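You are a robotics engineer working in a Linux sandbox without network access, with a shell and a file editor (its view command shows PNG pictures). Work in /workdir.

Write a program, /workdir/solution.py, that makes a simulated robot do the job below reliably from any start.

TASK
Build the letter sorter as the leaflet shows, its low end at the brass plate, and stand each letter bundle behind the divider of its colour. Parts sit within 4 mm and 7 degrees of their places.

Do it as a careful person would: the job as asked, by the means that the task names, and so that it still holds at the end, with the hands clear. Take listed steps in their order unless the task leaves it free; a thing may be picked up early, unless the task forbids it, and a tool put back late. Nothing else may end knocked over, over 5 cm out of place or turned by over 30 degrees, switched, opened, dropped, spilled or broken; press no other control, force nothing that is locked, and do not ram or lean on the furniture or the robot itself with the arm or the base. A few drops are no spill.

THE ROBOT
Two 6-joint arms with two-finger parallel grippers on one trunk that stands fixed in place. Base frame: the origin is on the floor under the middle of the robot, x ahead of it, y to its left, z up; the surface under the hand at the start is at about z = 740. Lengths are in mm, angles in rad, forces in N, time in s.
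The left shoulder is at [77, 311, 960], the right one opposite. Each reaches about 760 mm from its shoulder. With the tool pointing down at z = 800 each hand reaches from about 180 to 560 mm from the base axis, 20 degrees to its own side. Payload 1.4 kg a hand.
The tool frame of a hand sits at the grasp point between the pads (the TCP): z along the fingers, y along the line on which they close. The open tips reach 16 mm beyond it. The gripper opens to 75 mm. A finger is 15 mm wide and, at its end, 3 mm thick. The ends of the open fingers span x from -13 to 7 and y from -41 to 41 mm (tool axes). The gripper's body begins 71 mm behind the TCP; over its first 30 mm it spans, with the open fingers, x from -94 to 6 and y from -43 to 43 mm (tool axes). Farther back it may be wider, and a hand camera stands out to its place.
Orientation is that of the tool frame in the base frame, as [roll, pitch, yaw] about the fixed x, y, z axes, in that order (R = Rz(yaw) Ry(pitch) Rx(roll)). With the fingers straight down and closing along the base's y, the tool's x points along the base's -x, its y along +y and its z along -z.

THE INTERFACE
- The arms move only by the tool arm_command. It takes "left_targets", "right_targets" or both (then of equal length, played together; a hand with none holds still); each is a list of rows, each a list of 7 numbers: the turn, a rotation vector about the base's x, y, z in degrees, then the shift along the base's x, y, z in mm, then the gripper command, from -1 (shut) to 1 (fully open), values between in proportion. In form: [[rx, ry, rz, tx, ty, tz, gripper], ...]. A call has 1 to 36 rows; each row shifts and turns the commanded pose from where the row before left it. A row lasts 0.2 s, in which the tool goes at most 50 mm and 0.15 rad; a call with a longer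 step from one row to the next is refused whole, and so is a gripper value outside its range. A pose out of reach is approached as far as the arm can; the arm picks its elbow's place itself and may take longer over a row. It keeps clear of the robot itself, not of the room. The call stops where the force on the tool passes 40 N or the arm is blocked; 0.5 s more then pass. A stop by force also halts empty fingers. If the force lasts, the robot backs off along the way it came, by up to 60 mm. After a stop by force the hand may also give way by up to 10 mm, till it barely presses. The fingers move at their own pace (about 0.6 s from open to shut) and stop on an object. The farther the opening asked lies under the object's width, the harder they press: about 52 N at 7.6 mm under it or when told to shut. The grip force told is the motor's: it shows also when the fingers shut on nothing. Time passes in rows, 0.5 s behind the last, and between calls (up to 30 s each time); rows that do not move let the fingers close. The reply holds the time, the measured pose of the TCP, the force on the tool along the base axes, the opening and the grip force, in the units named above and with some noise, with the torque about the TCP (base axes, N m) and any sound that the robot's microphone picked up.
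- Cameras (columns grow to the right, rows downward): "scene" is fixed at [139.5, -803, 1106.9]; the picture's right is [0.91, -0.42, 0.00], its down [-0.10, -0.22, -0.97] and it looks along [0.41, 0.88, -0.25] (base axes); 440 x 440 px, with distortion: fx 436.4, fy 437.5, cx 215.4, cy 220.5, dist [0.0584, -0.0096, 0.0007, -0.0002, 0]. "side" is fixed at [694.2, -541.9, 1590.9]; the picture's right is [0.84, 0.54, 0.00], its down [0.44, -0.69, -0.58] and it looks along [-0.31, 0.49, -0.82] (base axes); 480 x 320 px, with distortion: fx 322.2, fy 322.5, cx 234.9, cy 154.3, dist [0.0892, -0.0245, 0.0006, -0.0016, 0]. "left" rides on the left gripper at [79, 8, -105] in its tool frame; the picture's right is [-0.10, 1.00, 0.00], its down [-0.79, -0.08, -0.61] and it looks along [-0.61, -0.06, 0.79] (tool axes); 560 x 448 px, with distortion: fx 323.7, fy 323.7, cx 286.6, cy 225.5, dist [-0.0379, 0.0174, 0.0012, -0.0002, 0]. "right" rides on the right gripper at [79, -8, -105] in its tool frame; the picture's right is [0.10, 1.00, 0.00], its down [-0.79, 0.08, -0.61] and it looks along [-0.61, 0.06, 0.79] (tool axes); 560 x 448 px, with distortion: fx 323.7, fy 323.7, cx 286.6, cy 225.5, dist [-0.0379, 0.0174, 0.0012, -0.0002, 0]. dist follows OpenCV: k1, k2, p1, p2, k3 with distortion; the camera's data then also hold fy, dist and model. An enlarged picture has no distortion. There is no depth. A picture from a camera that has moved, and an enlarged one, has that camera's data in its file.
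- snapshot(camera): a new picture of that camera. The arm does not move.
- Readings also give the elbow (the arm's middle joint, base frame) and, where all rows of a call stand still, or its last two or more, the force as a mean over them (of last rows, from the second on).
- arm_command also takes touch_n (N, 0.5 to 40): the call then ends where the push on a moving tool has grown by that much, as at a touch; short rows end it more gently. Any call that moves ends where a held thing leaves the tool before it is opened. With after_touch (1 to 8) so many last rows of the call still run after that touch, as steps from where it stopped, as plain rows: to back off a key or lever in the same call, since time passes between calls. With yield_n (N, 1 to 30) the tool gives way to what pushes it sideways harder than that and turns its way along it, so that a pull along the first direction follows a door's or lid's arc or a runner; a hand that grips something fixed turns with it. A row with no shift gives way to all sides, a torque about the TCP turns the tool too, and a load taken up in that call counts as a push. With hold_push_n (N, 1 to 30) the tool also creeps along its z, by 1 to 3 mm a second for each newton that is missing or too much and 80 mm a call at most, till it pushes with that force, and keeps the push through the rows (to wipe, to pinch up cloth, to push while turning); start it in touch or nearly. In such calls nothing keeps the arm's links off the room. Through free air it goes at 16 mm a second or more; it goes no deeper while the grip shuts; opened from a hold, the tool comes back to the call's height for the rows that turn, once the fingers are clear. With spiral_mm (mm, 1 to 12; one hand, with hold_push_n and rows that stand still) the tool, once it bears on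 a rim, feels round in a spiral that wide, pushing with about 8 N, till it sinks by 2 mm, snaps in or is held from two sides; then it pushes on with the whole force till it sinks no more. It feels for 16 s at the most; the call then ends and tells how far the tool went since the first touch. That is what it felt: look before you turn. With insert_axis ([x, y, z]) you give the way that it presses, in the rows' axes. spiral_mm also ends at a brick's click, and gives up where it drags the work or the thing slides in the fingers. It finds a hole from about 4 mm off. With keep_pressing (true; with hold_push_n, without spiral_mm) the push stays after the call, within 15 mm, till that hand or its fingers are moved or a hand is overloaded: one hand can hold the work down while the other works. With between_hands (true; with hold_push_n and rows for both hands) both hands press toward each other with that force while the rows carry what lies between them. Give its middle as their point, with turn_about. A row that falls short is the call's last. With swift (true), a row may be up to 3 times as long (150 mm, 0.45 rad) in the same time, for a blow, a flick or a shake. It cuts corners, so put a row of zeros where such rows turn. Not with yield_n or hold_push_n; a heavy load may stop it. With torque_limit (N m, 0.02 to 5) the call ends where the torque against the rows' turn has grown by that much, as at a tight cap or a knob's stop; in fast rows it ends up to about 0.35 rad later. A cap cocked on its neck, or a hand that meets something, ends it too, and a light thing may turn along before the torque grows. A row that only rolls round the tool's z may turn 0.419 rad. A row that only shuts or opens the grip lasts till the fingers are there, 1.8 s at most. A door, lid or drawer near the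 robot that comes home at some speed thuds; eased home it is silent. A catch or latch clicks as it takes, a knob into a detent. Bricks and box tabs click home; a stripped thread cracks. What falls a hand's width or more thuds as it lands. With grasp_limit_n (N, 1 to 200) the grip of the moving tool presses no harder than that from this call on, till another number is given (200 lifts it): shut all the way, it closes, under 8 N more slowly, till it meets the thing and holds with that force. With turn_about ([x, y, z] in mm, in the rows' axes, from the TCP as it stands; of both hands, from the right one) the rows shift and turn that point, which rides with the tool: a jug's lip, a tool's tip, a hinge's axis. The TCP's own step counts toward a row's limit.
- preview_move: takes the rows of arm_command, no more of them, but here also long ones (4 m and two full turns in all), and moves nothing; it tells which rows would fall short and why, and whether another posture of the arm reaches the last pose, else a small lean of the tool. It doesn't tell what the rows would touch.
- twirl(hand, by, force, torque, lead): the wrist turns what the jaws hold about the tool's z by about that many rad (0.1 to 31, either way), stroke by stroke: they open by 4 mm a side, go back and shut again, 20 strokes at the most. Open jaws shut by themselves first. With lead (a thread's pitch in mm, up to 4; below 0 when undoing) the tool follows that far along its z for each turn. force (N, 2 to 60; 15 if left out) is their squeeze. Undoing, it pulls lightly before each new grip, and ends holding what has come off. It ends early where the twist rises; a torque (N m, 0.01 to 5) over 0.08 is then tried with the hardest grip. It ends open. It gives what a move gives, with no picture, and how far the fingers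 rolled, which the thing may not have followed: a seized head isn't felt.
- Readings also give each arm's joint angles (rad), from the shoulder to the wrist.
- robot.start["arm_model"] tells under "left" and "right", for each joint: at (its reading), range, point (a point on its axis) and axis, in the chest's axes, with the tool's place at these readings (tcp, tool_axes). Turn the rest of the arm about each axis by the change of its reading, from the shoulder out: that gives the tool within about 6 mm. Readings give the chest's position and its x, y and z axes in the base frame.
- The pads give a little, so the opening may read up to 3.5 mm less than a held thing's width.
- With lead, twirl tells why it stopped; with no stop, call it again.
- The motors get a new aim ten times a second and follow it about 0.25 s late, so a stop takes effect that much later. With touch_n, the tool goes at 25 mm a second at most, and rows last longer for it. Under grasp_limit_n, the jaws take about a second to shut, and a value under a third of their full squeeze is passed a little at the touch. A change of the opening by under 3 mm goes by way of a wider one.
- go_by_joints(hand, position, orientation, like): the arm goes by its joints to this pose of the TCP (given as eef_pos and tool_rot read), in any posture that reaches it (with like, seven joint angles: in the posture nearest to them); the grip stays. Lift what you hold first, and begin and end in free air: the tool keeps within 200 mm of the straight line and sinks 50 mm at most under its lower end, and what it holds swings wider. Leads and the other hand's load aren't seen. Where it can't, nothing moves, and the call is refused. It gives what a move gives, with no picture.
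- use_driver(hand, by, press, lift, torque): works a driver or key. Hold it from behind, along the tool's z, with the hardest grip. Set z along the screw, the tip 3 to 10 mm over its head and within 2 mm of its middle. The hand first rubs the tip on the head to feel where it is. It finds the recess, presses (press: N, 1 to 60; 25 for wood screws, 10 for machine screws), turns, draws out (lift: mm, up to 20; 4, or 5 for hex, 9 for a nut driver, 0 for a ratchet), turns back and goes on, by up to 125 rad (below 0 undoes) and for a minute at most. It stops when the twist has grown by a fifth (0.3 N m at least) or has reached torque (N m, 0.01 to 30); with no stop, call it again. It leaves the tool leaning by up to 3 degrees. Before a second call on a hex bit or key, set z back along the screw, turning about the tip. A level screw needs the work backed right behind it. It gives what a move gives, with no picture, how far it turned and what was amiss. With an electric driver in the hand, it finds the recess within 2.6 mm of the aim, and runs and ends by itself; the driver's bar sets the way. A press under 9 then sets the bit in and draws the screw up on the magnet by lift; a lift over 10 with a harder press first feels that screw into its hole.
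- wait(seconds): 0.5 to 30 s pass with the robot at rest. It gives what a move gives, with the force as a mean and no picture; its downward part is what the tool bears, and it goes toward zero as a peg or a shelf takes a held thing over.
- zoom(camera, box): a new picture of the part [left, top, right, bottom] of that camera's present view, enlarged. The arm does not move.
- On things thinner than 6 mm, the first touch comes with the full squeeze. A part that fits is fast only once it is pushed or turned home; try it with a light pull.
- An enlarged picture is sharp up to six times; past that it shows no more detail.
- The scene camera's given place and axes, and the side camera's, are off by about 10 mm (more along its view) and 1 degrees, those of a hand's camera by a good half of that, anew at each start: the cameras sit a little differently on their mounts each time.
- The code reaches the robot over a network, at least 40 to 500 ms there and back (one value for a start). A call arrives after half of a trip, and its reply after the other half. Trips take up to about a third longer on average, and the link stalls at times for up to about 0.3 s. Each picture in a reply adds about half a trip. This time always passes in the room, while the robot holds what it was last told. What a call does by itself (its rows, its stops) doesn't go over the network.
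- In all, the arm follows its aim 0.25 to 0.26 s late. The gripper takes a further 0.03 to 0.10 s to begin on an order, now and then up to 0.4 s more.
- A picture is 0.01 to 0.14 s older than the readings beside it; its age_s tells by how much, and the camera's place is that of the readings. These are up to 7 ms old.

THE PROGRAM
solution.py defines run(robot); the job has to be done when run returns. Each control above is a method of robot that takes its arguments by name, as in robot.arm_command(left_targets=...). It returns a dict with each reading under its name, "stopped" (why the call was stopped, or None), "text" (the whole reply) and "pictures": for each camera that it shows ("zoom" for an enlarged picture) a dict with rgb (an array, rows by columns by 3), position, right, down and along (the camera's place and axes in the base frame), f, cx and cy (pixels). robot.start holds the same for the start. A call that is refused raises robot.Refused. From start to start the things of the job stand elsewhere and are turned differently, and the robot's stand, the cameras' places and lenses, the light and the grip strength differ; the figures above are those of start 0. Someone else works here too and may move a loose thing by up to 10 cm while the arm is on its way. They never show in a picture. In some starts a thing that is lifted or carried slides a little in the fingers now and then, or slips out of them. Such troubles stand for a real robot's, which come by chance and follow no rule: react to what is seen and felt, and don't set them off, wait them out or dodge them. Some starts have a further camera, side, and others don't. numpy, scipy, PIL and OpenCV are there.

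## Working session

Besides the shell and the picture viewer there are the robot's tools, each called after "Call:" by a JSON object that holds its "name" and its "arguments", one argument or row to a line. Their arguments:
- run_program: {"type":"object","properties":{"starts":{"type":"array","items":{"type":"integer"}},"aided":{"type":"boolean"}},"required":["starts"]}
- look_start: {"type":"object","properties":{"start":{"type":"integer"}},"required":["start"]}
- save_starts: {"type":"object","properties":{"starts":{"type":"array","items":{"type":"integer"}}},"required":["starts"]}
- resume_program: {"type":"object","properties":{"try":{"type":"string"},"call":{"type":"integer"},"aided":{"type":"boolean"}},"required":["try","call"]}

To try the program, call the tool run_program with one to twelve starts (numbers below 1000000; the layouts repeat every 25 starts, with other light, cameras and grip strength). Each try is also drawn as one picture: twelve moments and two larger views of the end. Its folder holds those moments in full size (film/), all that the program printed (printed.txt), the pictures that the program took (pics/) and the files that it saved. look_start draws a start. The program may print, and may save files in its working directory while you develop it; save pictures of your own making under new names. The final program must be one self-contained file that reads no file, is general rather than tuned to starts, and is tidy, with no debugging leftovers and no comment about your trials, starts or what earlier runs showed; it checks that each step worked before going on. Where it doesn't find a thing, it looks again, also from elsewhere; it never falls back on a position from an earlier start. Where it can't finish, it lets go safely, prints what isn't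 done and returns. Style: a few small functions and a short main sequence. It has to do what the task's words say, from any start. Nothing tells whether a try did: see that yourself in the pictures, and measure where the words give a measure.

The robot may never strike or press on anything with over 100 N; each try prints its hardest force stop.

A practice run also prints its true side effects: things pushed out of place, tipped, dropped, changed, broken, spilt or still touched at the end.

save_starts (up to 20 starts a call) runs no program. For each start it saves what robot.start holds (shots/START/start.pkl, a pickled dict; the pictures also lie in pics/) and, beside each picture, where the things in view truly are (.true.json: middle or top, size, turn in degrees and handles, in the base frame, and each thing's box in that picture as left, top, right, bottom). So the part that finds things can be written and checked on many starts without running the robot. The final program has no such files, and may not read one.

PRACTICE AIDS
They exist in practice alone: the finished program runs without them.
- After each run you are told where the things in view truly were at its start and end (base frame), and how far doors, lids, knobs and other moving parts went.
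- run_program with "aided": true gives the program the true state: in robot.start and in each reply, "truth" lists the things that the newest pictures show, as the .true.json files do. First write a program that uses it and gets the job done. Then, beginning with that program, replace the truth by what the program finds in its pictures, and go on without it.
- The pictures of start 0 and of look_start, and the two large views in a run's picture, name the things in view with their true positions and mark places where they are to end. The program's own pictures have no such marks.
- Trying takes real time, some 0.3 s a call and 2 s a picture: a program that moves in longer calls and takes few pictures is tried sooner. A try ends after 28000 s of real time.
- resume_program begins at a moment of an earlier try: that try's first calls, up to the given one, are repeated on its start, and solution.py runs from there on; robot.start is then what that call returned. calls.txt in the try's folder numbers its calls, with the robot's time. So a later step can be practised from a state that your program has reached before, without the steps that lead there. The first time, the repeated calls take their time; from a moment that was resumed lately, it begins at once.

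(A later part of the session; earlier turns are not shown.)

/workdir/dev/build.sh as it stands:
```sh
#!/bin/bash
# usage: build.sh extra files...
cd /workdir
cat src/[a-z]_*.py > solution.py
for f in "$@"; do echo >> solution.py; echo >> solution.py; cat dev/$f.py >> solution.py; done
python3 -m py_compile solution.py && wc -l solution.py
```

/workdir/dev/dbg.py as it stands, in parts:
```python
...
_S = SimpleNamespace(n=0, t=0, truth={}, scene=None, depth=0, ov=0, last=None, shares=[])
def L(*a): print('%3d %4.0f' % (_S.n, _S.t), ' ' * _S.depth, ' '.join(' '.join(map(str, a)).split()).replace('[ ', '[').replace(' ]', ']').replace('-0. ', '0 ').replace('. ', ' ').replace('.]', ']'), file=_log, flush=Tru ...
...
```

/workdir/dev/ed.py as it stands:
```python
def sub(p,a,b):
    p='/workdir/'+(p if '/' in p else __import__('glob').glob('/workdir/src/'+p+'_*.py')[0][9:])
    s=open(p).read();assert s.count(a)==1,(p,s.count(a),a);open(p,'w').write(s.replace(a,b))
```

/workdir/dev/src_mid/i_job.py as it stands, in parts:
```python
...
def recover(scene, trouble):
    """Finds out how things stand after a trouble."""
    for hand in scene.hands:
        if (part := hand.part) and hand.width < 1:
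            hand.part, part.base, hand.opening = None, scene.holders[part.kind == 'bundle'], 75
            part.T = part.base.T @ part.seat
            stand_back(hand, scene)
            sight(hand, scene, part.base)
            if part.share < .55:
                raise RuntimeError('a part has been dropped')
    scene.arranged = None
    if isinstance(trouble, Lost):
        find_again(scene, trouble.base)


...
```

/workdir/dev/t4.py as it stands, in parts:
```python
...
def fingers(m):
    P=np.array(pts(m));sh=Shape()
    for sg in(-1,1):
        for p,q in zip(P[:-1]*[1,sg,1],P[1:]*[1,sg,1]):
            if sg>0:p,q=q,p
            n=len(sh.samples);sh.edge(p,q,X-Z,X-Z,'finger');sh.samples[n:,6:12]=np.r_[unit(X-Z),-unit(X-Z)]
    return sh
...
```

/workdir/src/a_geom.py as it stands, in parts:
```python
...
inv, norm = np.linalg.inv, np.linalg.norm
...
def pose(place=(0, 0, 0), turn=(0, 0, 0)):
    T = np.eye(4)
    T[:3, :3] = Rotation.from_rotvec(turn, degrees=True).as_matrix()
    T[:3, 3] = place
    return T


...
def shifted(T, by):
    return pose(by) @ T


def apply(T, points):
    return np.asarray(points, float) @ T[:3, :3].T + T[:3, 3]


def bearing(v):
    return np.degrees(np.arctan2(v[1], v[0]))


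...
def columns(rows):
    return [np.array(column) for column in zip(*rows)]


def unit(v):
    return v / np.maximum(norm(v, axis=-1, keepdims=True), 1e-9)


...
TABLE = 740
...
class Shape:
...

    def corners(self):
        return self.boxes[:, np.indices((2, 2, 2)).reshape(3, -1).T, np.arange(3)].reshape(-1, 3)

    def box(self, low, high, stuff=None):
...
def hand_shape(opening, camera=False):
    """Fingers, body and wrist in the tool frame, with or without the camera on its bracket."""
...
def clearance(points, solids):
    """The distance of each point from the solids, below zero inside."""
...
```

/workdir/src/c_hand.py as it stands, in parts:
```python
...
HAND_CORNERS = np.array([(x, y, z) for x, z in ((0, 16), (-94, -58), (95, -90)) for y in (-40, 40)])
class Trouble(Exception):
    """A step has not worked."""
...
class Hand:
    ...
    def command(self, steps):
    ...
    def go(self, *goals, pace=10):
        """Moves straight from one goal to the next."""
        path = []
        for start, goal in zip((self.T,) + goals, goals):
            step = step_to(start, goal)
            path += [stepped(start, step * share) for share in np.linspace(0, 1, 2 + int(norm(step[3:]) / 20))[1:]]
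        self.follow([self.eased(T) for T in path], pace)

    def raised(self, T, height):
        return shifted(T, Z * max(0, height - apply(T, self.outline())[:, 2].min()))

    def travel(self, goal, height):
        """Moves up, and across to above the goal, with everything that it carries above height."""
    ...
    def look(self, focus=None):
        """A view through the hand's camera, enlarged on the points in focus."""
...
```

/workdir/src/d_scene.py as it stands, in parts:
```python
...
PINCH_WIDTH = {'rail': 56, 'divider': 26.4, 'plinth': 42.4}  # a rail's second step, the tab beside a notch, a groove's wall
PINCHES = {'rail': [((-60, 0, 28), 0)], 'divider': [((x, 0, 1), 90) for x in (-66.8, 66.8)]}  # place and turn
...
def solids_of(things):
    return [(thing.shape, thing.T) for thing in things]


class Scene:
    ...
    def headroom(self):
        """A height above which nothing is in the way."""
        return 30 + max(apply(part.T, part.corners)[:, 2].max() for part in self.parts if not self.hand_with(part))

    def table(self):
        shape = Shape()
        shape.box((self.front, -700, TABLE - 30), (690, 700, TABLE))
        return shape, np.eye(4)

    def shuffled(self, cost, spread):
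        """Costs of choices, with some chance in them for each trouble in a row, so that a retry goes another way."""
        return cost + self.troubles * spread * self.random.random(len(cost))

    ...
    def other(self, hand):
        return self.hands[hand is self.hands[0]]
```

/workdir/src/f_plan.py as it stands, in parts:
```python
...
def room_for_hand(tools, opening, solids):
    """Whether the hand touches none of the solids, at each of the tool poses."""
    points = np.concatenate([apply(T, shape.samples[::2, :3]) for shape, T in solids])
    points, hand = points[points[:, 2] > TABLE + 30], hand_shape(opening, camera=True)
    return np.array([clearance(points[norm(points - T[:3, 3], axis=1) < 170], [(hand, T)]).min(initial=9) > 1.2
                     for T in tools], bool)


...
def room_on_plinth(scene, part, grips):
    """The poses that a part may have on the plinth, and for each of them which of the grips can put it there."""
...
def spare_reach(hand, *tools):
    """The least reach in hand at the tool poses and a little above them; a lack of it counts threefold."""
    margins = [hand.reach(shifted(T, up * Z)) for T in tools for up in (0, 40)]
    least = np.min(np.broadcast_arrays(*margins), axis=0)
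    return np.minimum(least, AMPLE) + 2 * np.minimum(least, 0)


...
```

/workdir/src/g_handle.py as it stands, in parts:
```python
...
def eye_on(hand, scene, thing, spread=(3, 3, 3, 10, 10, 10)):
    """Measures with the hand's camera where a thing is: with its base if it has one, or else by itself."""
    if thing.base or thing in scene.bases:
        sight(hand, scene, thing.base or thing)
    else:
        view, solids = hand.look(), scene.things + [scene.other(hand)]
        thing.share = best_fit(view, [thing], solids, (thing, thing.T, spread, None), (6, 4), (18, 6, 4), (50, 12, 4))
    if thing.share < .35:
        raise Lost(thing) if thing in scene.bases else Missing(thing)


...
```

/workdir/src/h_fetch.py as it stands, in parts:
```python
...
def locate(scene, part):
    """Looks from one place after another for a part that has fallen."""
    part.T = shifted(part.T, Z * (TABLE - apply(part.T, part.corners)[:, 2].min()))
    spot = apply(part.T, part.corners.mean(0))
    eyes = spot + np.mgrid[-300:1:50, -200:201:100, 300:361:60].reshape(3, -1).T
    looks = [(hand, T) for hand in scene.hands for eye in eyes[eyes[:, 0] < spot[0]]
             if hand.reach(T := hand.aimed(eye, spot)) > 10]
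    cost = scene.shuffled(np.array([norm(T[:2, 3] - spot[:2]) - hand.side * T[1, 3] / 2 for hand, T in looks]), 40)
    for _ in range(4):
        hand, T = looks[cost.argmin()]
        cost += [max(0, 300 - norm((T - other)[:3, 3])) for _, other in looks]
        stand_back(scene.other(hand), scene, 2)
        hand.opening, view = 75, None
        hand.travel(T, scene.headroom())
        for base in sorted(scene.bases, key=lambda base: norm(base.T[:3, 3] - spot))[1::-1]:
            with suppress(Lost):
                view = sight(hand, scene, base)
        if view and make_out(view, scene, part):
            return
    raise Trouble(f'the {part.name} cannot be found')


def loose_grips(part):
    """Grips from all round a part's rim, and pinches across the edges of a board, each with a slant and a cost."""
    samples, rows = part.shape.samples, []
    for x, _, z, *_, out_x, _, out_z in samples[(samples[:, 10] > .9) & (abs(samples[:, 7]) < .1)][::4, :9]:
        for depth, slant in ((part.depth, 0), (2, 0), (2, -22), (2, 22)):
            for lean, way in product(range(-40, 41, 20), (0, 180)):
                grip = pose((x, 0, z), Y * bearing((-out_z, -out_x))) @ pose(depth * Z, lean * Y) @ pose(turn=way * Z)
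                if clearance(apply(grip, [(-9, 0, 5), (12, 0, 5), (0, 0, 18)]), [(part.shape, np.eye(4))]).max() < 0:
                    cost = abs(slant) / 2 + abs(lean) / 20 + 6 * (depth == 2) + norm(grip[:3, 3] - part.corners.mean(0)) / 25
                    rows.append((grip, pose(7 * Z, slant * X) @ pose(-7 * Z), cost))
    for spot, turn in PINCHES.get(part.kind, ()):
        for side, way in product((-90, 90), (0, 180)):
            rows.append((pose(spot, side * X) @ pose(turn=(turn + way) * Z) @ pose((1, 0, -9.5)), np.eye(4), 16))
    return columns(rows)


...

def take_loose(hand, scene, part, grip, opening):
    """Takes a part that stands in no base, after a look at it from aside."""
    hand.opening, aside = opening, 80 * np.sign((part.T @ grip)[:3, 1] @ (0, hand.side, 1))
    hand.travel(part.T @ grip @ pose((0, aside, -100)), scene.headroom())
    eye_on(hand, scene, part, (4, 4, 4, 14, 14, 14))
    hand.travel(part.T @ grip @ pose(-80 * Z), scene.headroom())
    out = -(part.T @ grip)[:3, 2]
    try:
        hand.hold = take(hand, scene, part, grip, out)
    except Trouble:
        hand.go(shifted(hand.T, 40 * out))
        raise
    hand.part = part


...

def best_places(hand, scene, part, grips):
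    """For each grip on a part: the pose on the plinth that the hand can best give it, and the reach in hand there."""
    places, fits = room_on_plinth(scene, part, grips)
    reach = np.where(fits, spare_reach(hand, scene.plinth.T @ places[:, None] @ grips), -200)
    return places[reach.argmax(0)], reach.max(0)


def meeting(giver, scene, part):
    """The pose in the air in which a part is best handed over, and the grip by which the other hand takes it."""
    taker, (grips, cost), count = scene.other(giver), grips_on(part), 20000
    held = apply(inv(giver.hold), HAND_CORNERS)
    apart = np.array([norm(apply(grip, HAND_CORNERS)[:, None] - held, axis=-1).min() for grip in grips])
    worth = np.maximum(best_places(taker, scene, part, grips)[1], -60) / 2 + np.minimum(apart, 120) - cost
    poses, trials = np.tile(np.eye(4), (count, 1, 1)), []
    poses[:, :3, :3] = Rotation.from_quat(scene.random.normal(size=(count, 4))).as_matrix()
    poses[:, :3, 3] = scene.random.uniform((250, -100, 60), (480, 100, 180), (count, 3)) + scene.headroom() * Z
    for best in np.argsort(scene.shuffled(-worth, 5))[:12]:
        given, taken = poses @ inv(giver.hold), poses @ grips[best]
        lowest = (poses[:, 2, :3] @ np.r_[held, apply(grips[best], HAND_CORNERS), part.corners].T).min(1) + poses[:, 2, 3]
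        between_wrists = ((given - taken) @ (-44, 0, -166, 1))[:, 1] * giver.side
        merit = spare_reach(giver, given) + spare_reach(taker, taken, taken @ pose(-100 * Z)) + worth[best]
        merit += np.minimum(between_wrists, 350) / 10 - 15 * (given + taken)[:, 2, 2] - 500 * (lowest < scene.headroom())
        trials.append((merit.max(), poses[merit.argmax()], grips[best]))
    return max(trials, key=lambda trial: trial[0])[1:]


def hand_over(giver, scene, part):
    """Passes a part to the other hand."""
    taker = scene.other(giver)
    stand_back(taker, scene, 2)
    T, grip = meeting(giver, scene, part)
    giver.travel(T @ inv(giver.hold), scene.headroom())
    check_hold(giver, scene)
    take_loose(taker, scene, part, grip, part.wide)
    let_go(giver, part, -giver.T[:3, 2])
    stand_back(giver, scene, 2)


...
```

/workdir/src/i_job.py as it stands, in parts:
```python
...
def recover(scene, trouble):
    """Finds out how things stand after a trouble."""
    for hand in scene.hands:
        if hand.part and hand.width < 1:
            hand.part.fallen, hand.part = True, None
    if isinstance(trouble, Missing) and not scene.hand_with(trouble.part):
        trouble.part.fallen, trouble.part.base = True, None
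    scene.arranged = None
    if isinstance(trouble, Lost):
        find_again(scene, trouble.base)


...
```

View /workdir/dev/a.png

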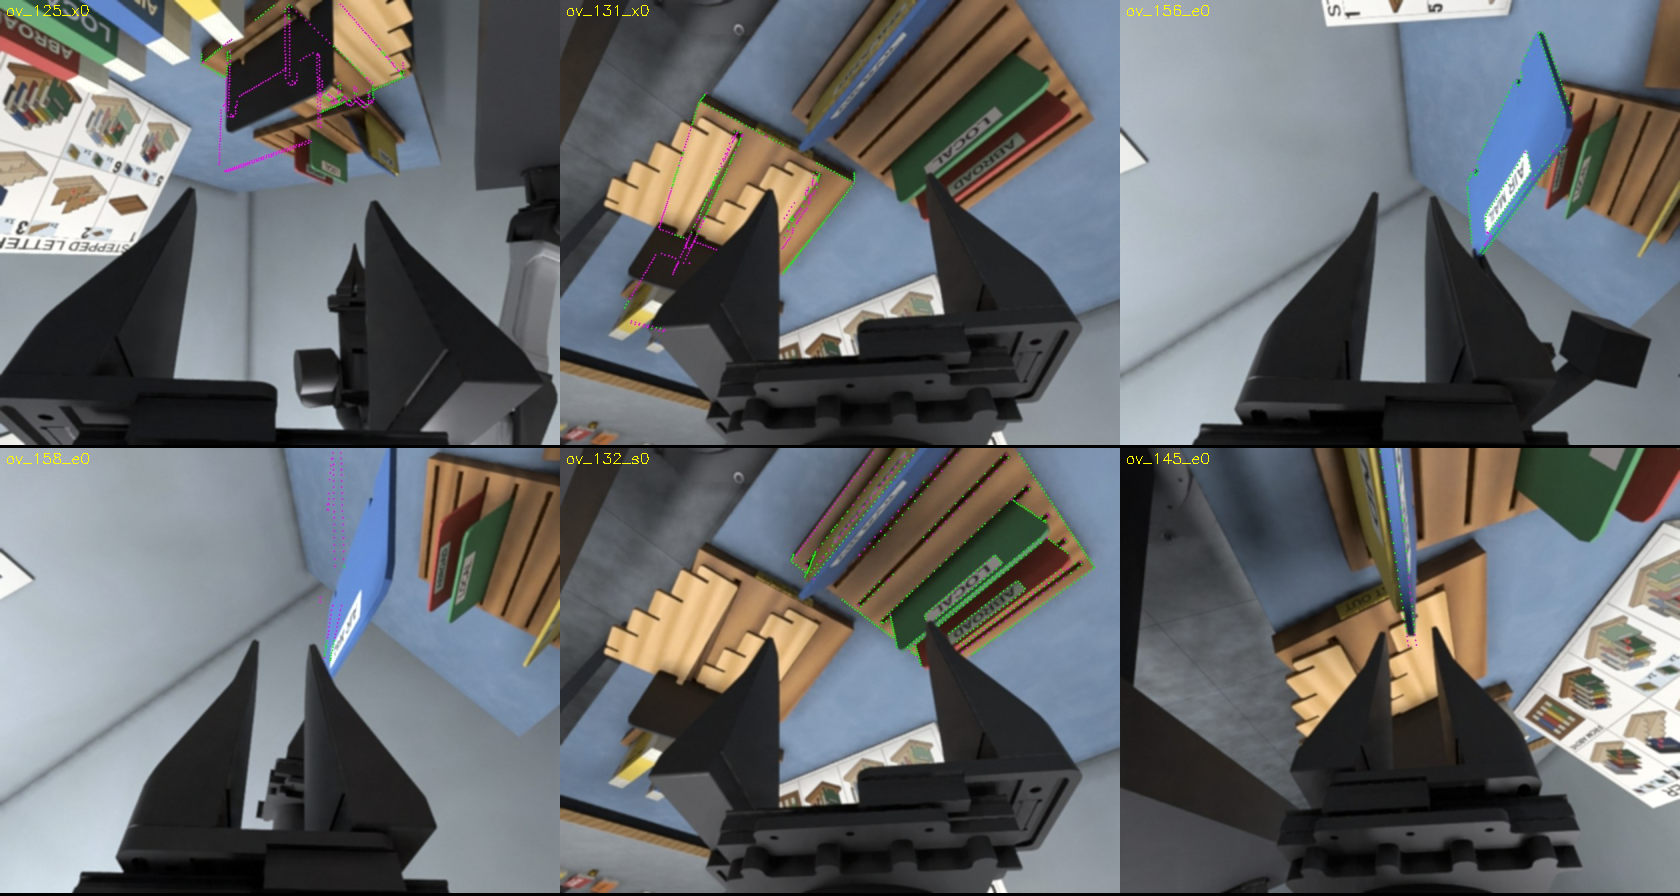

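```bash
cd /workdir; python3 - <<'E'
import sys; sys.path.insert(0,'dev')
from ed import sub
sub('a','''    def corners(self):
        return self.boxes[:, np.indices((2, 2, 2)).reshape(3, -1).T, np.arange(3)].reshape(-1, 3)
''','''    def points(self):
        """Points along its edges, and the corners and middles of its boxes."""
        shares = np.indices((3, 3, 3)).reshape(3, -1).T / 2
        return np.r_[self.samples[::2, :3], (self.boxes[:, :1] * (1 - shares) + self.boxes[:, 1:] * shares).reshape(-1, 3)]
''')
sub('g','''        view, solids = hand.look(), scene.things + [scene.other(hand)]
''','''        view, solids = hand.look(), scene.things + [scene.other(hand)]
        if abs(unit(apply(inv(thing.T), view.T[:3, 3]) - thing.corners.mean(0))[1]) < .2:
            spread = (1, .05, 1, .1, 8, .1)  # seen edge on, it tells little of where it is within its own plane
''')
s=open('src/h_fetch.py').read()
def between(a,b,new):
    global s
    i,j=s.index(a),s.index(b);s=s[:i]+new+s[j:]
s=s.replace("    part.T = shifted(part.T, Z * (TABLE - apply(part.T, part.corners)[:, 2].min()))\n","")
between('def loose_grips','def take_loose','''def rim_grips(part, depth):
    """Grips from all round a part's rim, and their awkwardness."""
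    samples, solid, rows = part.shape.samples, [(part.shape, np.eye(4))], []
    for x, _, z, *_, out_x, _, out_z in samples[(samples[:, 10] > .9) & (abs(samples[:, 7]) < .1)][::4, :9]:
        for lean, way in product(range(-40, 41, 20), (0, 180)):
            grip = pose((x, 0, z), Y * bearing((-out_z, -out_x))) @ pose(depth * Z, lean * Y) @ pose(turn=way * Z)
            if clearance(apply(grip, [(-9, 0, 5), (12, 0, 5), (0, 0, 18)]), solid).max() < 0:
                rows.append((grip, abs(lean) / 20 + norm(grip[:3, 3] - part.corners.mean(0)) / 25))
    (grips, cost), aloft = columns(rows), pose(2 * TABLE * Z)
    free = room_for_hand(aloft @ grips, part.wide, [(part.shape, aloft)])
    return grips[free], cost[free]


def loose_grips(part):
    """Rim grips, deep or shallow and aslant, and pinches across the edges of a board: each with its slant and cost."""
    rows = [(grip, np.eye(4), cost) for grip, cost in zip(*rim_grips(part, part.depth))]
    for (grip, cost), slant in product(zip(*rim_grips(part, 2)), (0, -22, 22)):
        rows.append((grip, pose(7 * Z, slant * X) @ pose(-7 * Z), cost + 6 + abs(slant) / 2))
    for (spot, turn), side, way in product(PINCHES.get(part.kind, ()), (-90, 90), (0, 180)):
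        rows.append((pose(spot, side * X) @ pose(turn=(turn + way) * Z) @ pose((1, 0, -9.5)), np.eye(4), 14))
    return columns(rows)


def gap_on_the_way(tool, opening, solids):
    """How near the hand comes to the solids on its way in along the fingers."""
    hand, way = hand_shape(opening, camera=True), [tool @ pose(-back * Z) for back in (0, 30, 70, 110)]
    gap = clearance(np.concatenate([apply(T, hand.points()) for T in way]), solids).min()
    points = np.concatenate([apply(T, shape.points()) for shape, T in solids])
    return min(gap, clearance(points, [(hand, T) for T in way]).min()) if gap > 0 else gap


def with_room(merits, gap, ample):
    """The merits of the better choices, less what each lacks of an ample gap. Those with hardly any gap drop out."""
    rated = np.full(len(merits), -np.inf)
    for index in np.argsort(-merits)[:500]:
        if merits[index] > max(rated.max() - 4, -70) and (share := min(1, gap(index) / ample)) > .3:
            rated[index] = merits[index] - 20 * (1 - share)
    return rated


def best_places(hand, scene, part, grips):
    """For each grip on a part: the pose on the plinth that the hand can best give it, and the reach in hand there."""
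    places, fits = room_on_plinth(scene, part, grips)
    reach = np.where(fits, spare_reach(hand, scene.plinth.T @ places[:, None] @ grips), -200)
    return places[reach.argmax(0)], reach.max(0)


def best_fetch(scene, part):
    """The hand, the grip, its slant and the opening with which a fallen part is best picked up."""
    (grips, slants, cost), solids = loose_grips(part), solids_of(scene.things) + [scene.table()]
    tools, pinch = part.T @ grips @ slants, abs(grips[:, 1, 1]) < .5
    openings = np.where(pinch, PINCH_WIDTH.get(part.kind, 0) + (4 if part.kind == 'divider' else 12), part.wide)
    cost = scene.shuffled(cost + 12 * tools[:, 2, 2], 3)
    merits = np.array([spare_reach(hand, tools, tools @ pose(-80 * Z)) - cost
                       + 12 * (best_places(hand, scene, part, grips)[1] > 0) for hand in scene.hands])
    rated = with_room(merits.max(0), lambda i: gap_on_the_way(tools[i] @ pose(-13 * Z * pinch[i]), openings[i], solids), 4)
    best = rated.argmax()
    if rated[best] == -np.inf:
        raise Trouble(f'the {part.name} lies where it cannot be gripped')
    return scene.hands[merits[:, best].argmax()], grips[best], slants[best], openings[best]


''')
between('def best_places(hand, scene, part, grips):\n    """For each grip on a part: the pose on the plinth that the hand can best give it, and the reach in hand there."""\n    places, fits = room_on_plinth(scene, part, grips)\n    reach = np.where(fits, spare_reach(hand, scene.plinth.T @ places[:, None] @ grips), -200)\n    return places[reach.argmax(0)], reach.max(0)\n\n\ndef meeting','def hand_over','''def meeting(giver, scene, part):
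    """The pose in the air in which a part is best handed over, and the grip by which the other hand takes it."""
    taker, (grips, cost), count = scene.other(giver), rim_grips(part, part.depth), 20000
    holding = [(hand_shape(giver.width, camera=True), inv(giver.hold))]
    worth = np.maximum(best_places(taker, scene, part, grips)[1], -40) - scene.shuffled(cost, 5)
    worth = with_room(worth, lambda i: gap_on_the_way(grips[i], part.wide, holding), 45)
    poses, trials = np.tile(np.eye(4), (count, 1, 1)), []
    poses[:, :3, :3] = Rotation.from_quat(scene.random.normal(size=(count, 4))).as_matrix()
    poses[:, :3, 3] = scene.random.uniform((250, -100, 60), (480, 100, 180), (count, 3)) + scene.headroom() * Z
    for best in np.argsort(-worth)[:12]:
        given, taken = poses @ inv(giver.hold), poses @ grips[best]
        outline = np.r_[apply(inv(giver.hold), giver.outline()), apply(grips[best], HAND_CORNERS)]
        too_low = (poses[:, 2, :3] @ outline.T).min(1) + poses[:, 2, 3] < scene.headroom()
        between_wrists = ((given - taken) @ (-44, 0, -166, 1))[:, 1] * giver.side
        merit = spare_reach(giver, given) + spare_reach(taker, taken, taken @ pose(-100 * Z)) + worth[best]
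        merit += np.minimum(between_wrists, 350) / 10 - 15 * (given + taken)[:, 2, 2] - 500 * too_low
        trials.append((merit.max(), poses[merit.argmax()], grips[best]))
    merit, T, grip = max(trials, key=lambda trial: trial[0])
    if merit == -np.inf:
        raise Trouble(f'the {part.name} leaves no room for the other hand')
    return T, grip


''')
s=s.replace('''    hand.opening, aside = opening, 80 * np.sign((part.T @ grip)[:3, 1] @ (0, hand.side, 1))
    hand.travel(part.T @ grip @ pose((0, aside, -100)), scene.headroom())
''','''    tool, hand.opening = part.T @ grip, opening
    away = 2 * unit(tool[:3, 3] - apply(scene.other(hand).T, -120 * Z)) + (0, hand.side, 1)
    hand.travel(tool @ pose((0, 80 * np.sign(away @ tool[:3, 1]), -100)), scene.headroom())
''')
open('src/h_fetch.py','w').write(s)
sub('i','''        if hand.part and hand.width < 1:
            hand.part.fallen, hand.part = True, None
''','''        if (part := hand.part) and hand.width < 1:
            part.T = shifted(part.T, Z * (TABLE - apply(part.T, part.corners)[:, 2].min()))
            part.fallen, hand.part = True, None
''')
E
grep -n "^def " src/h_fetch.py
cat > dev/drops.py <<'E'
# ---- practice drops
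_put0 = put
_D = SimpleNamespace(done=set(), rng=None, which=None)
def put(hand, scene):
    part = hand.part
    if _D.rng is None:
        _D.rng = np.random.default_rng(int(abs(scene.plinth.T[0, 3] * 1000)))
        _D.which = DROP_PLAN(_D.rng)
    i = scene.parts.index(part)
    if i in _D.which and i not in _D.done:
        _D.done.add(i)
        top = hand.raised(hand.T, scene.headroom())
        way = unit((scene.plinth.T[:3, 3] - hand.T[:3, 3]) * (1, 1, 0))
        hand.go(top, pace=30)
        step = np.r_[_D.rng.normal(0, 1, 3) * (.5, .5, 2), way * _D.rng.uniform(0, 12) + _D.rng.normal(0, 3, 3) * (1, 1, 0)]
        hand.opening = hand.width + 8
        try: hand.command([step] * 3)
        finally: hand.opening = 0
        hand.grip(0)
        print('PRACTICE DROP', _S.n, part.name); L('PRACTICE DROP', part.name)
        raise Trouble('dropped')
    return _put0(hand, scene)
def DROP_PLAN(rng): return [int(rng.integers(0, 2)), int(rng.integers(2, 5)), int(rng.integers(5, 7)), int(rng.integers(7, 9)), int(rng.integers(9, 11))]
E
cd dev; python3 t17.py
```

```text
5:def unexplained(view, scene, part):
18:def likely_rests(view, scene, part):
49:def lettering_below(view, scene, part):
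59:def make_out(view, scene, part):
78:def locate(scene, part):
99:def rim_grips(part, depth):
112:def loose_grips(part):
122:def gap_on_the_way(tool, opening, solids):
130:def with_room(merits, gap, ample):
139:def best_places(hand, scene, part, grips):
146:def best_fetch(scene, part):
161:def take_loose(hand, scene, part, grip, opening):
177:def check_hold(hand, scene):
185:def meeting(giver, scene, part):
208:def hand_over(giver, scene, part):
220:def retrieve(scene, part):
ok plinth [ 2.47  0.19 -1.34  1.12 -2.46 -1.12]
ok board holder [ 2.48  0.08 -1.34  1.29 -2.45 -2.87]
True 8.682420015335083 None [399.08 276.08 762.12] [[ 0.26 -0.01 -0.97]
 [ 0.97  0.01  0.26]
 [ 0.01 -1.    0.02]]
left at [-66.8  -9.5   2. ] z [0. 1. 0.] y [ 1. -0.  0.] 30.4 1.0 world at [424.44 200.09 770.49] z [-0.01  0.01 -1.  ] y [0.26 0.97 0.01] (106.3920398841438, array([-14.07,   0.27,  -2.06,   0.39])) 2.5901224613189697
[-200.]
at [ 4.  0. 60.] z [-0.34  0.   -0.94] y [ 0. -1. -0.] [20.] 
 at [ 411.89  107.08 1020.8 ] z [-0.06 -0.64 -0.77] y [-0.98 -0.11  0.17] (55.0376439304495, array([ -7.59,  -3.47, -42.28, 110.  ])) 
 at [ 353.11   49.09 1061.4 ] z [ 0.15  0.75 -0.64] y [0.06 0.64 0.77] (103.1630778320395, array([ 36.57, -43.01,  28.18, -56.11])) 60.080990692227886 2.4868757724761963
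ok plinth [-0.77  0.82  1.55  5.72  4.09 -0.19]
ok board holder [-0.84  0.84  1.55  5.7   3.97  0.39]
False 5.740906000137329 None [360.5  202.34 817.82] [[ 0.08  1.    0.  ]
 [-1.    0.08  0.  ]
 [ 0.   -0.    1.  ]]
left at [ 4.  0. 60.] z [-0.  0. -1.] y [0. 1. 0.] 22.0 1.0 world at [360.85 198.39 831.83] z [-0. -0. -1.] y [ 1.    0.08 -0.  ] (130.70531167621556, array([-27.16,  -0.39,   0.99, -59.57])) 2.852595090866089
[8.83]
at [-48.     0.    12.88] z [0.94 0.   0.34] y [0. 1. 0.] [-200.] 
 at [ 449.2    26.36 1055.4 ] z [ 0.08 -0.65 -0.76] y [-0.94  0.21 -0.27] (57.358119592775495, array([-19.76, -20.08, -35.22,  96.22])) 
 at [ 435.3   -42.24 1050.39] z [ 0.29  0.91 -0.3 ] y [-0.94  0.21 -0.27] (135.5657284201842, array([ 21.55, -62.95,  48.25,  39.18])) 44.9940556213805 3.573796033859253
```

```bash
cd /workdir; sed -i 's/part.wide, holding), 45)/part.wide, holding), 70)/' src/h_fetch.py; dev/build.sh dbg drops
```

```text
1704 solution.py
```

Call:
{"name": "run_program", "arguments": {
  "starts": [1,13,15,16],
  "aided": true
}}

```text
start 1: the program ran to its end; ended at 299 s after 120 calls; force stops 0; side effects: none; picture: runs/023_start1/film.png
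truly, at the start (base frame, mm): sorter plinth middle [506.0, 22.0, 752.0], turned -76.0 degrees; stepped rail middle [584.0, 269.0, 797.0], turned -105.0 degrees; stepped rail middle [619.0, 259.0, 797.0], turned -105.0 degrees; green divider middle [512.0, 288.0, 794.0], turned -105.0 degrees; yellow divider middle [405.0, 318.0, 794.0], turned -105.0 degrees; red divider middle [548.0, 279.0, 794.0], turned -105.0 degrees; blue divider middle [441.0, 308.0, 794.0], turned -105.0 degrees; black divider middle [477.0, 298.0, 794.0], turned -105.0 degrees; green letter bundle middle [570.0, -282.0, 793.0], turned -109.0 degrees; yellow letter bundle middle [460.0, -244.0, 793.0], turned -109.0 degrees; red letter bundle middle [625.0, -301.0, 793.0], turned -109.0 degrees; blue letter bundle middle [515.0, -263.0, 793.0], turned -109.0 degrees; letter holder middle [542.0, -273.0, 753.0], turned -109.0 degrees; board holder middle [512.0, 288.0, 751.0], turned -105.0 degrees
truly, at the end (base frame, mm): sorter plinth middle [406.0, 24.0, 752.0], turned -91.0 degrees; stepped rail middle [495.0, 304.0, 808.0], turned -104.0 degrees; stepped rail middle [406.0, 74.0, 799.0], turned -1.0 degrees; green divider middle [447.0, 317.0, 794.0], turned -105.0 degrees; yellow divider middle [338.0, 352.0, 794.0], turned -105.0 degrees; red divider middle [479.0, 307.0, 794.0], turned -105.0 degrees; blue divider middle [372.0, 337.0, 794.0], turned -105.0 degrees; black divider middle [411.0, 327.0, 794.0], turned -105.0 degrees; green letter bundle middle [570.0, -282.0, 793.0], turned -109.0 degrees; yellow letter bundle middle [460.0, -244.0, 793.0], turned -109.0 degrees; red letter bundle middle [625.0, -301.0, 793.0], turned -109.0 degrees; blue letter bundle middle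 [515.0, -263.0, 793.0], turned -109.0 degrees; board holder middle [447.0, 317.0, 751.0], turned -105.0 degrees
Trying again: the plinth is not where it was.
PRACTICE DROP 113 second rail
Trying again: dropped.
Trying again: the second rail is not where it should be.
~~^^
ValueError: attempt to get argmin of an empty sequence

calls 120 t 299.1 cpu 109

start 13: the program ran to its end; ended at 1321 s after 513 calls; force stops 0; side effects: ls rail1 was dropped, not set down; ls letters0 was dropped, not set down; ls letters2 was dropped, not set down; picture: runs/023_start13/film.png
truly, at the start (base frame, mm): sorter plinth middle [486.0, -22.0, 752.0], turned 82.0 degrees; stepped rail middle [558.0, 234.0, 797.0], turned -93.0 degrees; stepped rail middle [595.0, 232.0, 797.0], turned -93.0 degrees; green divider middle [484.0, 237.0, 794.0], turned -93.0 degrees; yellow divider middle [373.0, 242.0, 794.0], turned -93.0 degrees; red divider middle [521.0, 235.0, 794.0], turned -93.0 degrees; blue divider middle [410.0, 241.0, 794.0], turned -93.0 degrees; black divider middle [447.0, 239.0, 794.0], turned -93.0 degrees; green letter bundle middle [566.0, -278.0, 793.0], turned -101.0 degrees; yellow letter bundle middle [452.0, -255.0, 793.0], turned -101.0 degrees; red letter bundle middle [622.0, -289.0, 793.0], turned -101.0 degrees; blue letter bundle middle [509.0, -267.0, 793.0], turned -101.0 degrees; letter holder middle [537.0, -272.0, 753.0], turned -101.0 degrees; board holder middle [484.0, 237.0, 751.0], turned -93.0 degrees
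truly, at the end (base frame, mm): sorter plinth middle [395.0, -11.0, 752.0], turned 82.0 degrees; stepped rail middle [402.0, 38.0, 799.0], turned 172.0 degrees; stepped rail middle [388.0, -61.0, 799.0], turned 172.0 degrees; green divider middle [474.0, -23.0, 812.0], turned 82.0 degrees; yellow divider middle [435.0, -17.0, 826.0], turned 82.0 degrees; red divider middle [395.0, -11.0, 840.0], turned -98.0 degrees; blue divider middle [356.0, -6.0, 854.0], turned -98.0 degrees; black divider middle [316.0, 0.0, 868.0], turned -98.0 degrees; green letter bundle middle [551.0, -275.0, 777.0], turned -117.0 degrees; yellow letter bundle middle [402.0, -255.0, 793.0], turned -102.0 degrees; red letter bundle middle [374.0, -8.0, 879.0], turned -98.0 degrees; blue letter bundle middle [335.0, -1.0, 893.0], turned 82.0 degrees; letter holder middle [489.0, -269.0, 753.0], turned -102.0 degrees; board holder middle [487.0, 233.0, 751.0], turned -94.0 degrees
PRACTICE DROP 84 first rail
Trying again: dropped.
PRACTICE DROP 201 red divider
Trying again: dropped.
PRACTICE DROP 323 yellow divider
Trying again: dropped.
PRACTICE DROP 408 red bundle
Trying again: dropped.
PRACTICE DROP 477 green bundle
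Trying again: dropped.
Trying again: the green bundle lies where it cannot be gripped.
Trying again: the green bundle lies where it cannot be gripped.
Trying again: the green bundle lies where it cannot be gripped.
Trying again: the green bundle lies where it cannot be gripped.
Trying again: the green bundle lies where it cannot be gripped.
Trying again: the green bundle lies where it cannot be gripped.
Trying again: the green bundle lies where it cannot be gripped.
Trying again: the green bundle lies where it cannot be gripped.
Trying again: the green bundle lies where it cannot be gripped.
 again')
<run_path>.Trouble: one step fails again and again

calls 513 t 1319.2 cpu 530

start 15: the program ran to its end; ended at 1003 s after 394 calls; force stops 0; side effects: none; picture: runs/023_start15/film.png
truly, at the start (base frame, mm): sorter plinth middle [532.0, -91.0, 752.0], turned -86.0 degrees; stepped rail middle [566.0, 176.0, 797.0], turned -98.0 degrees; stepped rail middle [603.0, 171.0, 797.0], turned -98.0 degrees; green divider middle [493.0, 186.0, 794.0], turned -98.0 degrees; yellow divider middle [383.0, 201.0, 794.0], turned -98.0 degrees; red divider middle [530.0, 181.0, 794.0], turned -98.0 degrees; blue divider middle [420.0, 196.0, 794.0], turned -98.0 degrees; black divider middle [456.0, 191.0, 794.0], turned -98.0 degrees; green letter bundle middle [555.0, -331.0, 793.0], turned -102.0 degrees; yellow letter bundle middle [441.0, -306.0, 793.0], turned -102.0 degrees; red letter bundle middle [611.0, -343.0, 793.0], turned -102.0 degrees; blue letter bundle middle [498.0, -319.0, 793.0], turned -102.0 degrees; letter holder middle [526.0, -325.0, 753.0], turned -102.0 degrees; board holder middle [493.0, 186.0, 751.0], turned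 -98.0 degrees
truly, at the end (base frame, mm): sorter plinth middle [390.0, -49.0, 752.0], turned -96.0 degrees; stepped rail middle [385.0, -99.0, 799.0], turned -6.0 degrees; stepped rail middle [396.0, 1.0, 799.0], turned -6.0 degrees; green divider middle [311.0, -41.0, 812.0], turned -96.0 degrees; yellow divider middle [351.0, -44.0, 826.0], turned 84.0 degrees; red divider middle [391.0, -48.0, 840.0], turned -96.0 degrees; blue divider middle [430.0, -53.0, 854.0], turned -96.0 degrees; black divider middle [470.0, -57.0, 868.0], turned -96.0 degrees; green letter bundle middle [505.0, -329.0, 793.0], turned -103.0 degrees; yellow letter bundle middle [390.0, -308.0, 793.0], turned -102.0 degrees; red letter bundle middle [569.0, -341.0, 777.0], turned -105.0 degrees; blue letter bundle middle [448.0, -318.0, 793.0], turned -102.0 degrees; letter holder middle [476.0, -324.0, 753.0], turned -102.0 degrees; board holder middle [499.0, 179.0, 751.0], turned -100.0 degrees
PRACTICE DROP 105 second rail
Trying again: dropped.
PRACTICE DROP 202 red divider
Trying again: dropped.
PRACTICE DROP 295 yellow divider
Trying again: dropped.
PRACTICE DROP 358 red bundle
Trying again: dropped.
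Trying again: the red bundle lies where it cannot be gripped.
Trying again: the red bundle lies where it cannot be gripped.
Trying again: the red bundle lies where it cannot be gripped.
Trying again: the red bundle lies where it cannot be gripped.
Trying again: the red bundle lies where it cannot be gripped.
Trying again: the red bundle lies where it cannot be gripped.
Trying again: the red bundle lies where it cannot be gripped.
Trying again: the red bundle lies where it cannot be gripped.
Trying again: the red bundle lies where it cannot be gripped.
 again')
<run_path>.Trouble: one step fails again and again

calls 394 t 1001.6 cpu 398

start 16: the program ran to its end; ended at 1251 s after 520 calls; force stops 0; side effects: ls divider1 is still touched; picture: runs/023_start16/film.png
truly, at the start (base frame, mm): sorter plinth middle [500.0, -52.0, 752.0], turned -117.0 degrees; stepped rail middle [597.0, 233.0, 797.0], turned -81.0 degrees; stepped rail middle [634.0, 239.0, 797.0], turned -81.0 degrees; green divider middle [524.0, 221.0, 794.0], turned -81.0 degrees; yellow divider middle [415.0, 203.0, 794.0], turned -81.0 degrees; red divider middle [561.0, 227.0, 794.0], turned -81.0 degrees; blue divider middle [451.0, 209.0, 794.0], turned -81.0 degrees; black divider middle [488.0, 215.0, 794.0], turned -81.0 degrees; green letter bundle middle [471.0, -304.0, 793.0], turned -73.0 degrees; yellow letter bundle middle [361.0, -339.0, 793.0], turned -73.0 degrees; red letter bundle middle [527.0, -287.0, 793.0], turned -73.0 degrees; blue letter bundle middle [416.0, -321.0, 793.0], turned -73.0 degrees; letter holder middle [444.0, -313.0, 753.0], turned -73.0 degrees; board holder middle [524.0, 221.0, 751.0], turned -81.0 degrees
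truly, at the end (base frame, mm): sorter plinth middle [401.0, -9.0, 752.0], turned -89.0 degrees; stepped rail middle [402.0, -56.0, 799.0], turned 1.0 degrees; stepped rail middle [400.0, 43.0, 799.0], turned 1.0 degrees; green divider middle [321.0, -10.0, 812.0], turned -88.0 degrees; yellow divider middle [361.0, -3.0, 841.0], turned -88.0 degrees; red divider middle [401.0, -6.0, 840.0], turned -88.0 degrees; blue divider middle [441.0, -5.0, 854.0], turned -89.0 degrees; black divider middle [481.0, -3.0, 868.0], turned -89.0 degrees; green letter bundle middle [471.0, -304.0, 793.0], turned -73.0 degrees; yellow letter bundle middle [361.0, -339.0, 793.0], turned -73.0 degrees; red letter bundle middle [527.0, -287.0, 793.0], turned -73.0 degrees; blue letter bundle middle [416.0, -321.0, 793.0], turned -73.0 degrees; letter holder middle [444.0, -313.0, 753.0], turned -73.0 degrees; board holder middle [538.0, 216.0, 751.0], turned -80.0 degrees; sorter leaflet middle [797.0, -104.0, 873.0], turned -91.0 degrees
Trying again: the plinth is not where it was.
PRACTICE DROP 137 second rail
Trying again: dropped.
PRACTICE DROP 196 black divider
Trying again: dropped.
PRACTICE DROP 339 yellow divider
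Trying again: dropped.
Trying again: the yellow divider has not gone in.
Trying again: the yellow divider has not gone in.
Trying again: the yellow divider has not gone in.
Trying again: the yellow divider has not gone in.
Trying again: the yellow divider has not gone in.
Trying again: the yellow divider has not gone in.
Trying again: the yellow divider has not gone in.
Trying again: the yellow divider has not gone in.
Trying again: the yellow divider has not gone in.
 again')
<run_path>.Trouble: one step fails again and again

calls 520 t 1249.3 cpu 550
```

```bash
cd /workdir; tail -22 runs/023_start1/log.txt | cut -c1-220; echo; awk '$1>=339 && $1<=420' runs/023_start16/log.txt | grep -v "follow\|sight" | cut -c1-220; awk '$1>=404 && $1<=420' runs/023_start16/log.txt | grep "follow" | cut -c1-220
```

```text
113  271  recover
113  271  build second rail
113  271   retrieve
113  271    locate
114  275     follow r 10 -> [341.3 -333.5 1063.2] lag [0 0.1 -0.3 0.6 0.1 0.4] F [-2 0 -0]
115  280     follow l 12 -> [384.3 318.6 1008.8] lag [-0.1 0.2 0.3 1.3 0.6 -2.2] F [2 0 1]
116  280     sight l plinth 0.91 (9 8) e [4.5 -4.1 -5.3 -5.3 0.1 2.9] err [-10 -2.7] -1.4
117  280     sight l board 0.87 (9 9 7 7 8 0) e [4.2 -3.7 -5.3 -6 -0.2 3.1] err [-6.4 -4.4] -1.0
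117  280     make_out True None mid [323.1 368.5 876.6] y [3.3 -7.9 -5.1] z [-8.5 -0.1 -5.3] true [495.0, 304.0, 808.0] tilt 25
117  280    best_fetch right at [-62 0 38.1] z [9 0 -3] y [0 -10 0] slant 0.0 open 24 world at [306.5 330.8 924.2] z [7 6 -5] y [-3 8 5] (38.460701602738084, array([73 , -63.7, -28.4, -44.7]))
118  293    follow l 7 -> [344.9 329.4 1054] lag [0.1 0.1 -0.2 -1.4 0.4 1] F [2 0 1]
118  293    take_loose
119  299     follow r 24 -> [267.1 208.2 1047.2] lag [0.2 -0.2 0.2 -1.8 1.4 -0.1] F [0 1 0]
120  299     eye_on r 0.00 moved [0 0 0 0 0.2 -0] mid [323.2 368.3 876.5] y [3.4 -7.9 -5.1] z [-8.5 -0.1 -5.3] true [495.0, 304.0, 808.0] tilt 25
120  299     !! take_loose the second rail is not where it should be
120  299    !! retrieve the second rail is not where it should be
120  299   !! build the second rail is not where it should be
120  299  recover
120  299  build second rail
120  299   retrieve
120  299    locate
120  299  Traceback (most recent call last): File "solution.py", line 1677, in run try: _run(Spy(robot)) ~~~~^^^^^^^^^^^^ File "solution.py", line 1533, in run persist(build, scene, part) ~~~~~~~^^^^^^^^^^^^^^^^^^^^ File

339  762   grip l 0 -> 0.0
339  762   PRACTICE DROP yellow divider
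339  762   !! build dropped
339  762  recover
339  762  build yellow divider
339  762   retrieve
339  762    locate
343  768     make_out True None mid [436.8 207.7 800.3] y [-9.7 -1.8 -1.7] z [1.6 1.1 -9.8] true [430.0, 204.0, 794.0] tilt 0
343  768    best_fetch left at [-5.9 0 32] z [0 0 10] y [0 -10 0] slant 0.0 open 22.0 world at [433.4 212 814.5] z [2 1 -10] y [10 2 2] (147.46448184627752, array([-22.4, -7 , 8.5, -56.6]))
344  785    take_loose
346  787     eye_on l 0.82 moved [-16.3 -3.1 2.5 6 1.3 12] mid [425.4 203 787.6] y [-9.8 -1.7 1.1] z [-1.3 1.1 -9.9] true [430.0, 204.0, 794.0] tilt 0
347  790     take left yellow divider x -5 lean 0
348  790      eye_on l 0.84 moved [0.8 0 -1.1 0 0.2 0] mid [425.8 203.1 787.6] y [-9.8 -1.8 0.9] z [-1.2 1.1 -9.9] true [430.0, 204.0, 794.0] tilt 0
350  794      eye_on l 0.68 moved [-1.7 0 0.6 0 2.1 -0.1] mid [422.5 202.5 788] y [-9.8 -1.8 1.2] z [-1.5 1.1 -9.8] true [430.0, 204.0, 794.0] tilt 0
352  796      eye_on l 0.73 moved [-1.5 0 0.2 0 0.2 -0] mid [421.1 202.3 788.2] y [-9.7 -1.8 1.5] z [-1.7 1 -9.8] true [430.0, 204.0, 794.0] tilt 0
354  800      grip l 0 -> 3.2
354  800     take width 3.2 off [-1.7 -0.8 -0.1 -2.5 7 0.4]
356  808    eye_on l 0.54 moved [-2.3 0 0.3 0 0.2 -0] mid [428.9 198.4 989.4] y [-9.9 -1.6 -0.2] z [0.1 0.3 -10] true [430.0, 200.0, 995.0] tilt 6
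356  808    check_hold [-2.4 -0.3 0.3 -0.1 0.3 -0.4]
356  808    hand_over
357  809     meeting at [68 0 60] z [-6 0 -8] y [0 -10 -0] giver (118.011402637951, array([-34.6, -84.5, -51.2, -41.3])) taker (119.36793112038549, array([7.4, -45.2, 49.8, -100.8]))
359  818     eye_on l 0.65 moved [-0.9 0 0.2 0 -0.4 0] mid [402.8 -86.9 1061.9] y [-8.1 0.4 -5.9] z [0.3 -9.9 -1.2] true [407.0, -80.0, 1055.0] tilt 90
359  818     check_hold [-3.1 -0.4 0.7 0.6 0.7 0]
359  818     take_loose
361  823      eye_on r 0.66 moved [3.5 4.8 -0.1 -9.7 3.1 -4.7] mid [405.9 -81.3 1057.7] y [-8.1 -0.2 -5.9] z [0.3 -10 -0.1] true [406.0, -80.0, 1054.0] tilt 90
362  826      take right yellow divider x 68 lean 40
363  826       eye_on r 0.81 moved [0 0 0.3 0 0.9 -0] mid [405.2 -81.3 1057.1] y [-8 -0.2 -6] z [0.3 -10 -0.1] true [406.0, -80.0, 1054.0] tilt 90
365  828       eye_on r 0.78 moved [-0.1 0 0 0 -0.5 -0] mid [405.6 -81.3 1057.4] y [-8 -0.1 -6] z [0.3 -10 -0.1] true [406.0, -80.0, 1054.0] tilt 90
367  832       grip r 0 -> 3.0
367  832      take width 3.0 off [0.1 0 0 -0.5 0.7 0.5]
367  832     let_go
368  834      grip l 16.0 -> 16.3
372  845    eye_on r 0.68 moved [-0.1 0 0 0 -0.1 0] mid [407.1 -81.5 1056.7] y [-8 -0.1 -5.9] z [0.3 -10 -0.1] true [406.0, -80.0, 1054.0] tilt 91
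372  845    check_hold [0 -0.2 -0.2 -0.6 0.2 0.4]
372  845   plinth_slide None
374  856   put yellow divider
377  864    watch 0.65 0.64 off [-1 -0.6 -1.3 1.4 -2.6 159] hold [0.2 0.5 -0.3 -3.8 0.6 -1] err [-0.4 0.3 -0] yaw -0.3 tilt 179
380  872    watch 0.55 0.85 off [-0.1 -0.4 0.3 0.7 -1.5 65.4] hold [0.1 0.7 -0.3 -4.9 0.2 -0.9] err [0.1 -0.5 0.4] yaw -0.7 tilt 180
383  879    watch 0.64 0.88 off [0.6 0 0.1 -0.2 2.1 45.3] hold [0.2 0.6 -0.3 -5.1 0.2 -1] err [-0.5 -0.4 0.3] yaw 0.1 tilt 180
386  885    watch 0.61 0.87 off [-0.2 0.2 0.1 -0.3 -0.2 44.9] hold [0.1 0.6 -0.2 -5 0.2 -1] err [-0.5 0 -0.1] yaw 0.1 tilt 180
389  893    watch 0.60 0.84 off [-0.8 0.9 -0.1 -3.5 0.9 12.6] hold [0.2 -1.7 -0.2 -0.5 0.2 -3.1] err [1.8 0.4 -0.4] yaw -0.1 tilt 178
389  893    !! put the yellow divider has not gone in
389  893   !! build the yellow divider has not gone in
389  893  recover
389  893  build yellow divider
389  893   plinth_slide None
391  907   put yellow divider
393  907    watch 0.64 0.86 off [-0.8 2.3 0.2 -10.8 0.5 14.4] hold [0 -1.3 -0.4 -2.2 0.4 -2.8] err [0.8 0 0.4] yaw -0.8 tilt 177
396  916    watch 0.64 0.88 off [0.6 -3.7 -0.6 13.3 0.4 46.4] hold [0.2 -1.1 -0.4 -2.8 0.4 -2.6] err [0.1 0.1 0.3] yaw -0.6 tilt 176
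399  924    watch 0.59 0.86 off [0.4 -0.5 0.4 0.2 -0.9 64.4] hold [0.2 -1 -0.3 -2.8 0.3 -2.5] err [-0.4 -0.2 0.4] yaw -0.6 tilt 179
402  930    watch 0.62 0.88 off [-0.1 0 -0.1 0 -0.8 44.7] hold [0.1 -1.1 -0.2 -2.9 0.1 -2.5] err [-0.3 -0.7 0.7] yaw -0.1 tilt 180
405  938    watch 0.63 0.71 off [-0.6 0.3 0 -3.2 0.8 12.1] hold [0 -4.5 -0.1 2.7 0 -5.6] err [1.7 0.2 0.1] yaw -0.0 tilt 179
405  938    !! put the yellow divider has not gone in
405  938   !! build the yellow divider has not gone in
405  938  recover
405  938  build yellow divider
405  938   plinth_slide None
407  952   put yellow divider
409  952    watch 0.62 0.85 off [-0.3 1.6 0.4 -10.9 0.4 13.8] hold [0.1 -4.3 -0.3 1.2 0.2 -5.5] err [0.1 -0.5 -0.2] yaw -0.6 tilt 178
412  961    watch 0.59 0.85 off [0 -4 -0.2 13.4 -2.4 46.2] hold [0.2 -4.1 -0.2 0.5 0.1 -5.1] err [0 -0.2 0.1] yaw -0.2 tilt 176
415  968    watch 0.64 0.85 off [0 -0.5 0 1.9 0.9 64.1] hold [0.2 -4.1 -0.2 0.7 0.2 -5.2] err [0.2 -0.2 0.1] yaw -0.0 tilt 180
418  975    watch 0.64 0.85 off [0 -0.2 -0.2 1.2 0.8 45.3] hold [0.2 -4 -0.2 0.5 0.2 -5.3] err [-0.4 -0.1 0.3] yaw -0.2 tilt 180
406  952   follow l 4 -> [218.7 125.8 1012.3] lag [0.2 -0.2 0.2 0.5 -0.1 0.4] F [-1 1 -1]
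410  961    follow r 5 -> [361.2 -97.2 893.9] lag [-0.2 0.1 -0.5 1.1 0 0.3] F [0 0 -0]
413  968    follow r 3 -> [363.3 -89.2 905.2] lag [0.3 0.2 -0.3 0.1 1.5 0.4] F [1 0 -0]
416  975    follow r 2 -> [362.4 -87.7 885.6] lag [0.5 0.2 -0.1 0.1 1.5 0] F [0 0 -0]
419  981    follow r 2 -> [362.2 -86.6 884.5] lag [0.3 0.1 -0.3 0.3 0.6 1.1] F [2 0 -0]
```

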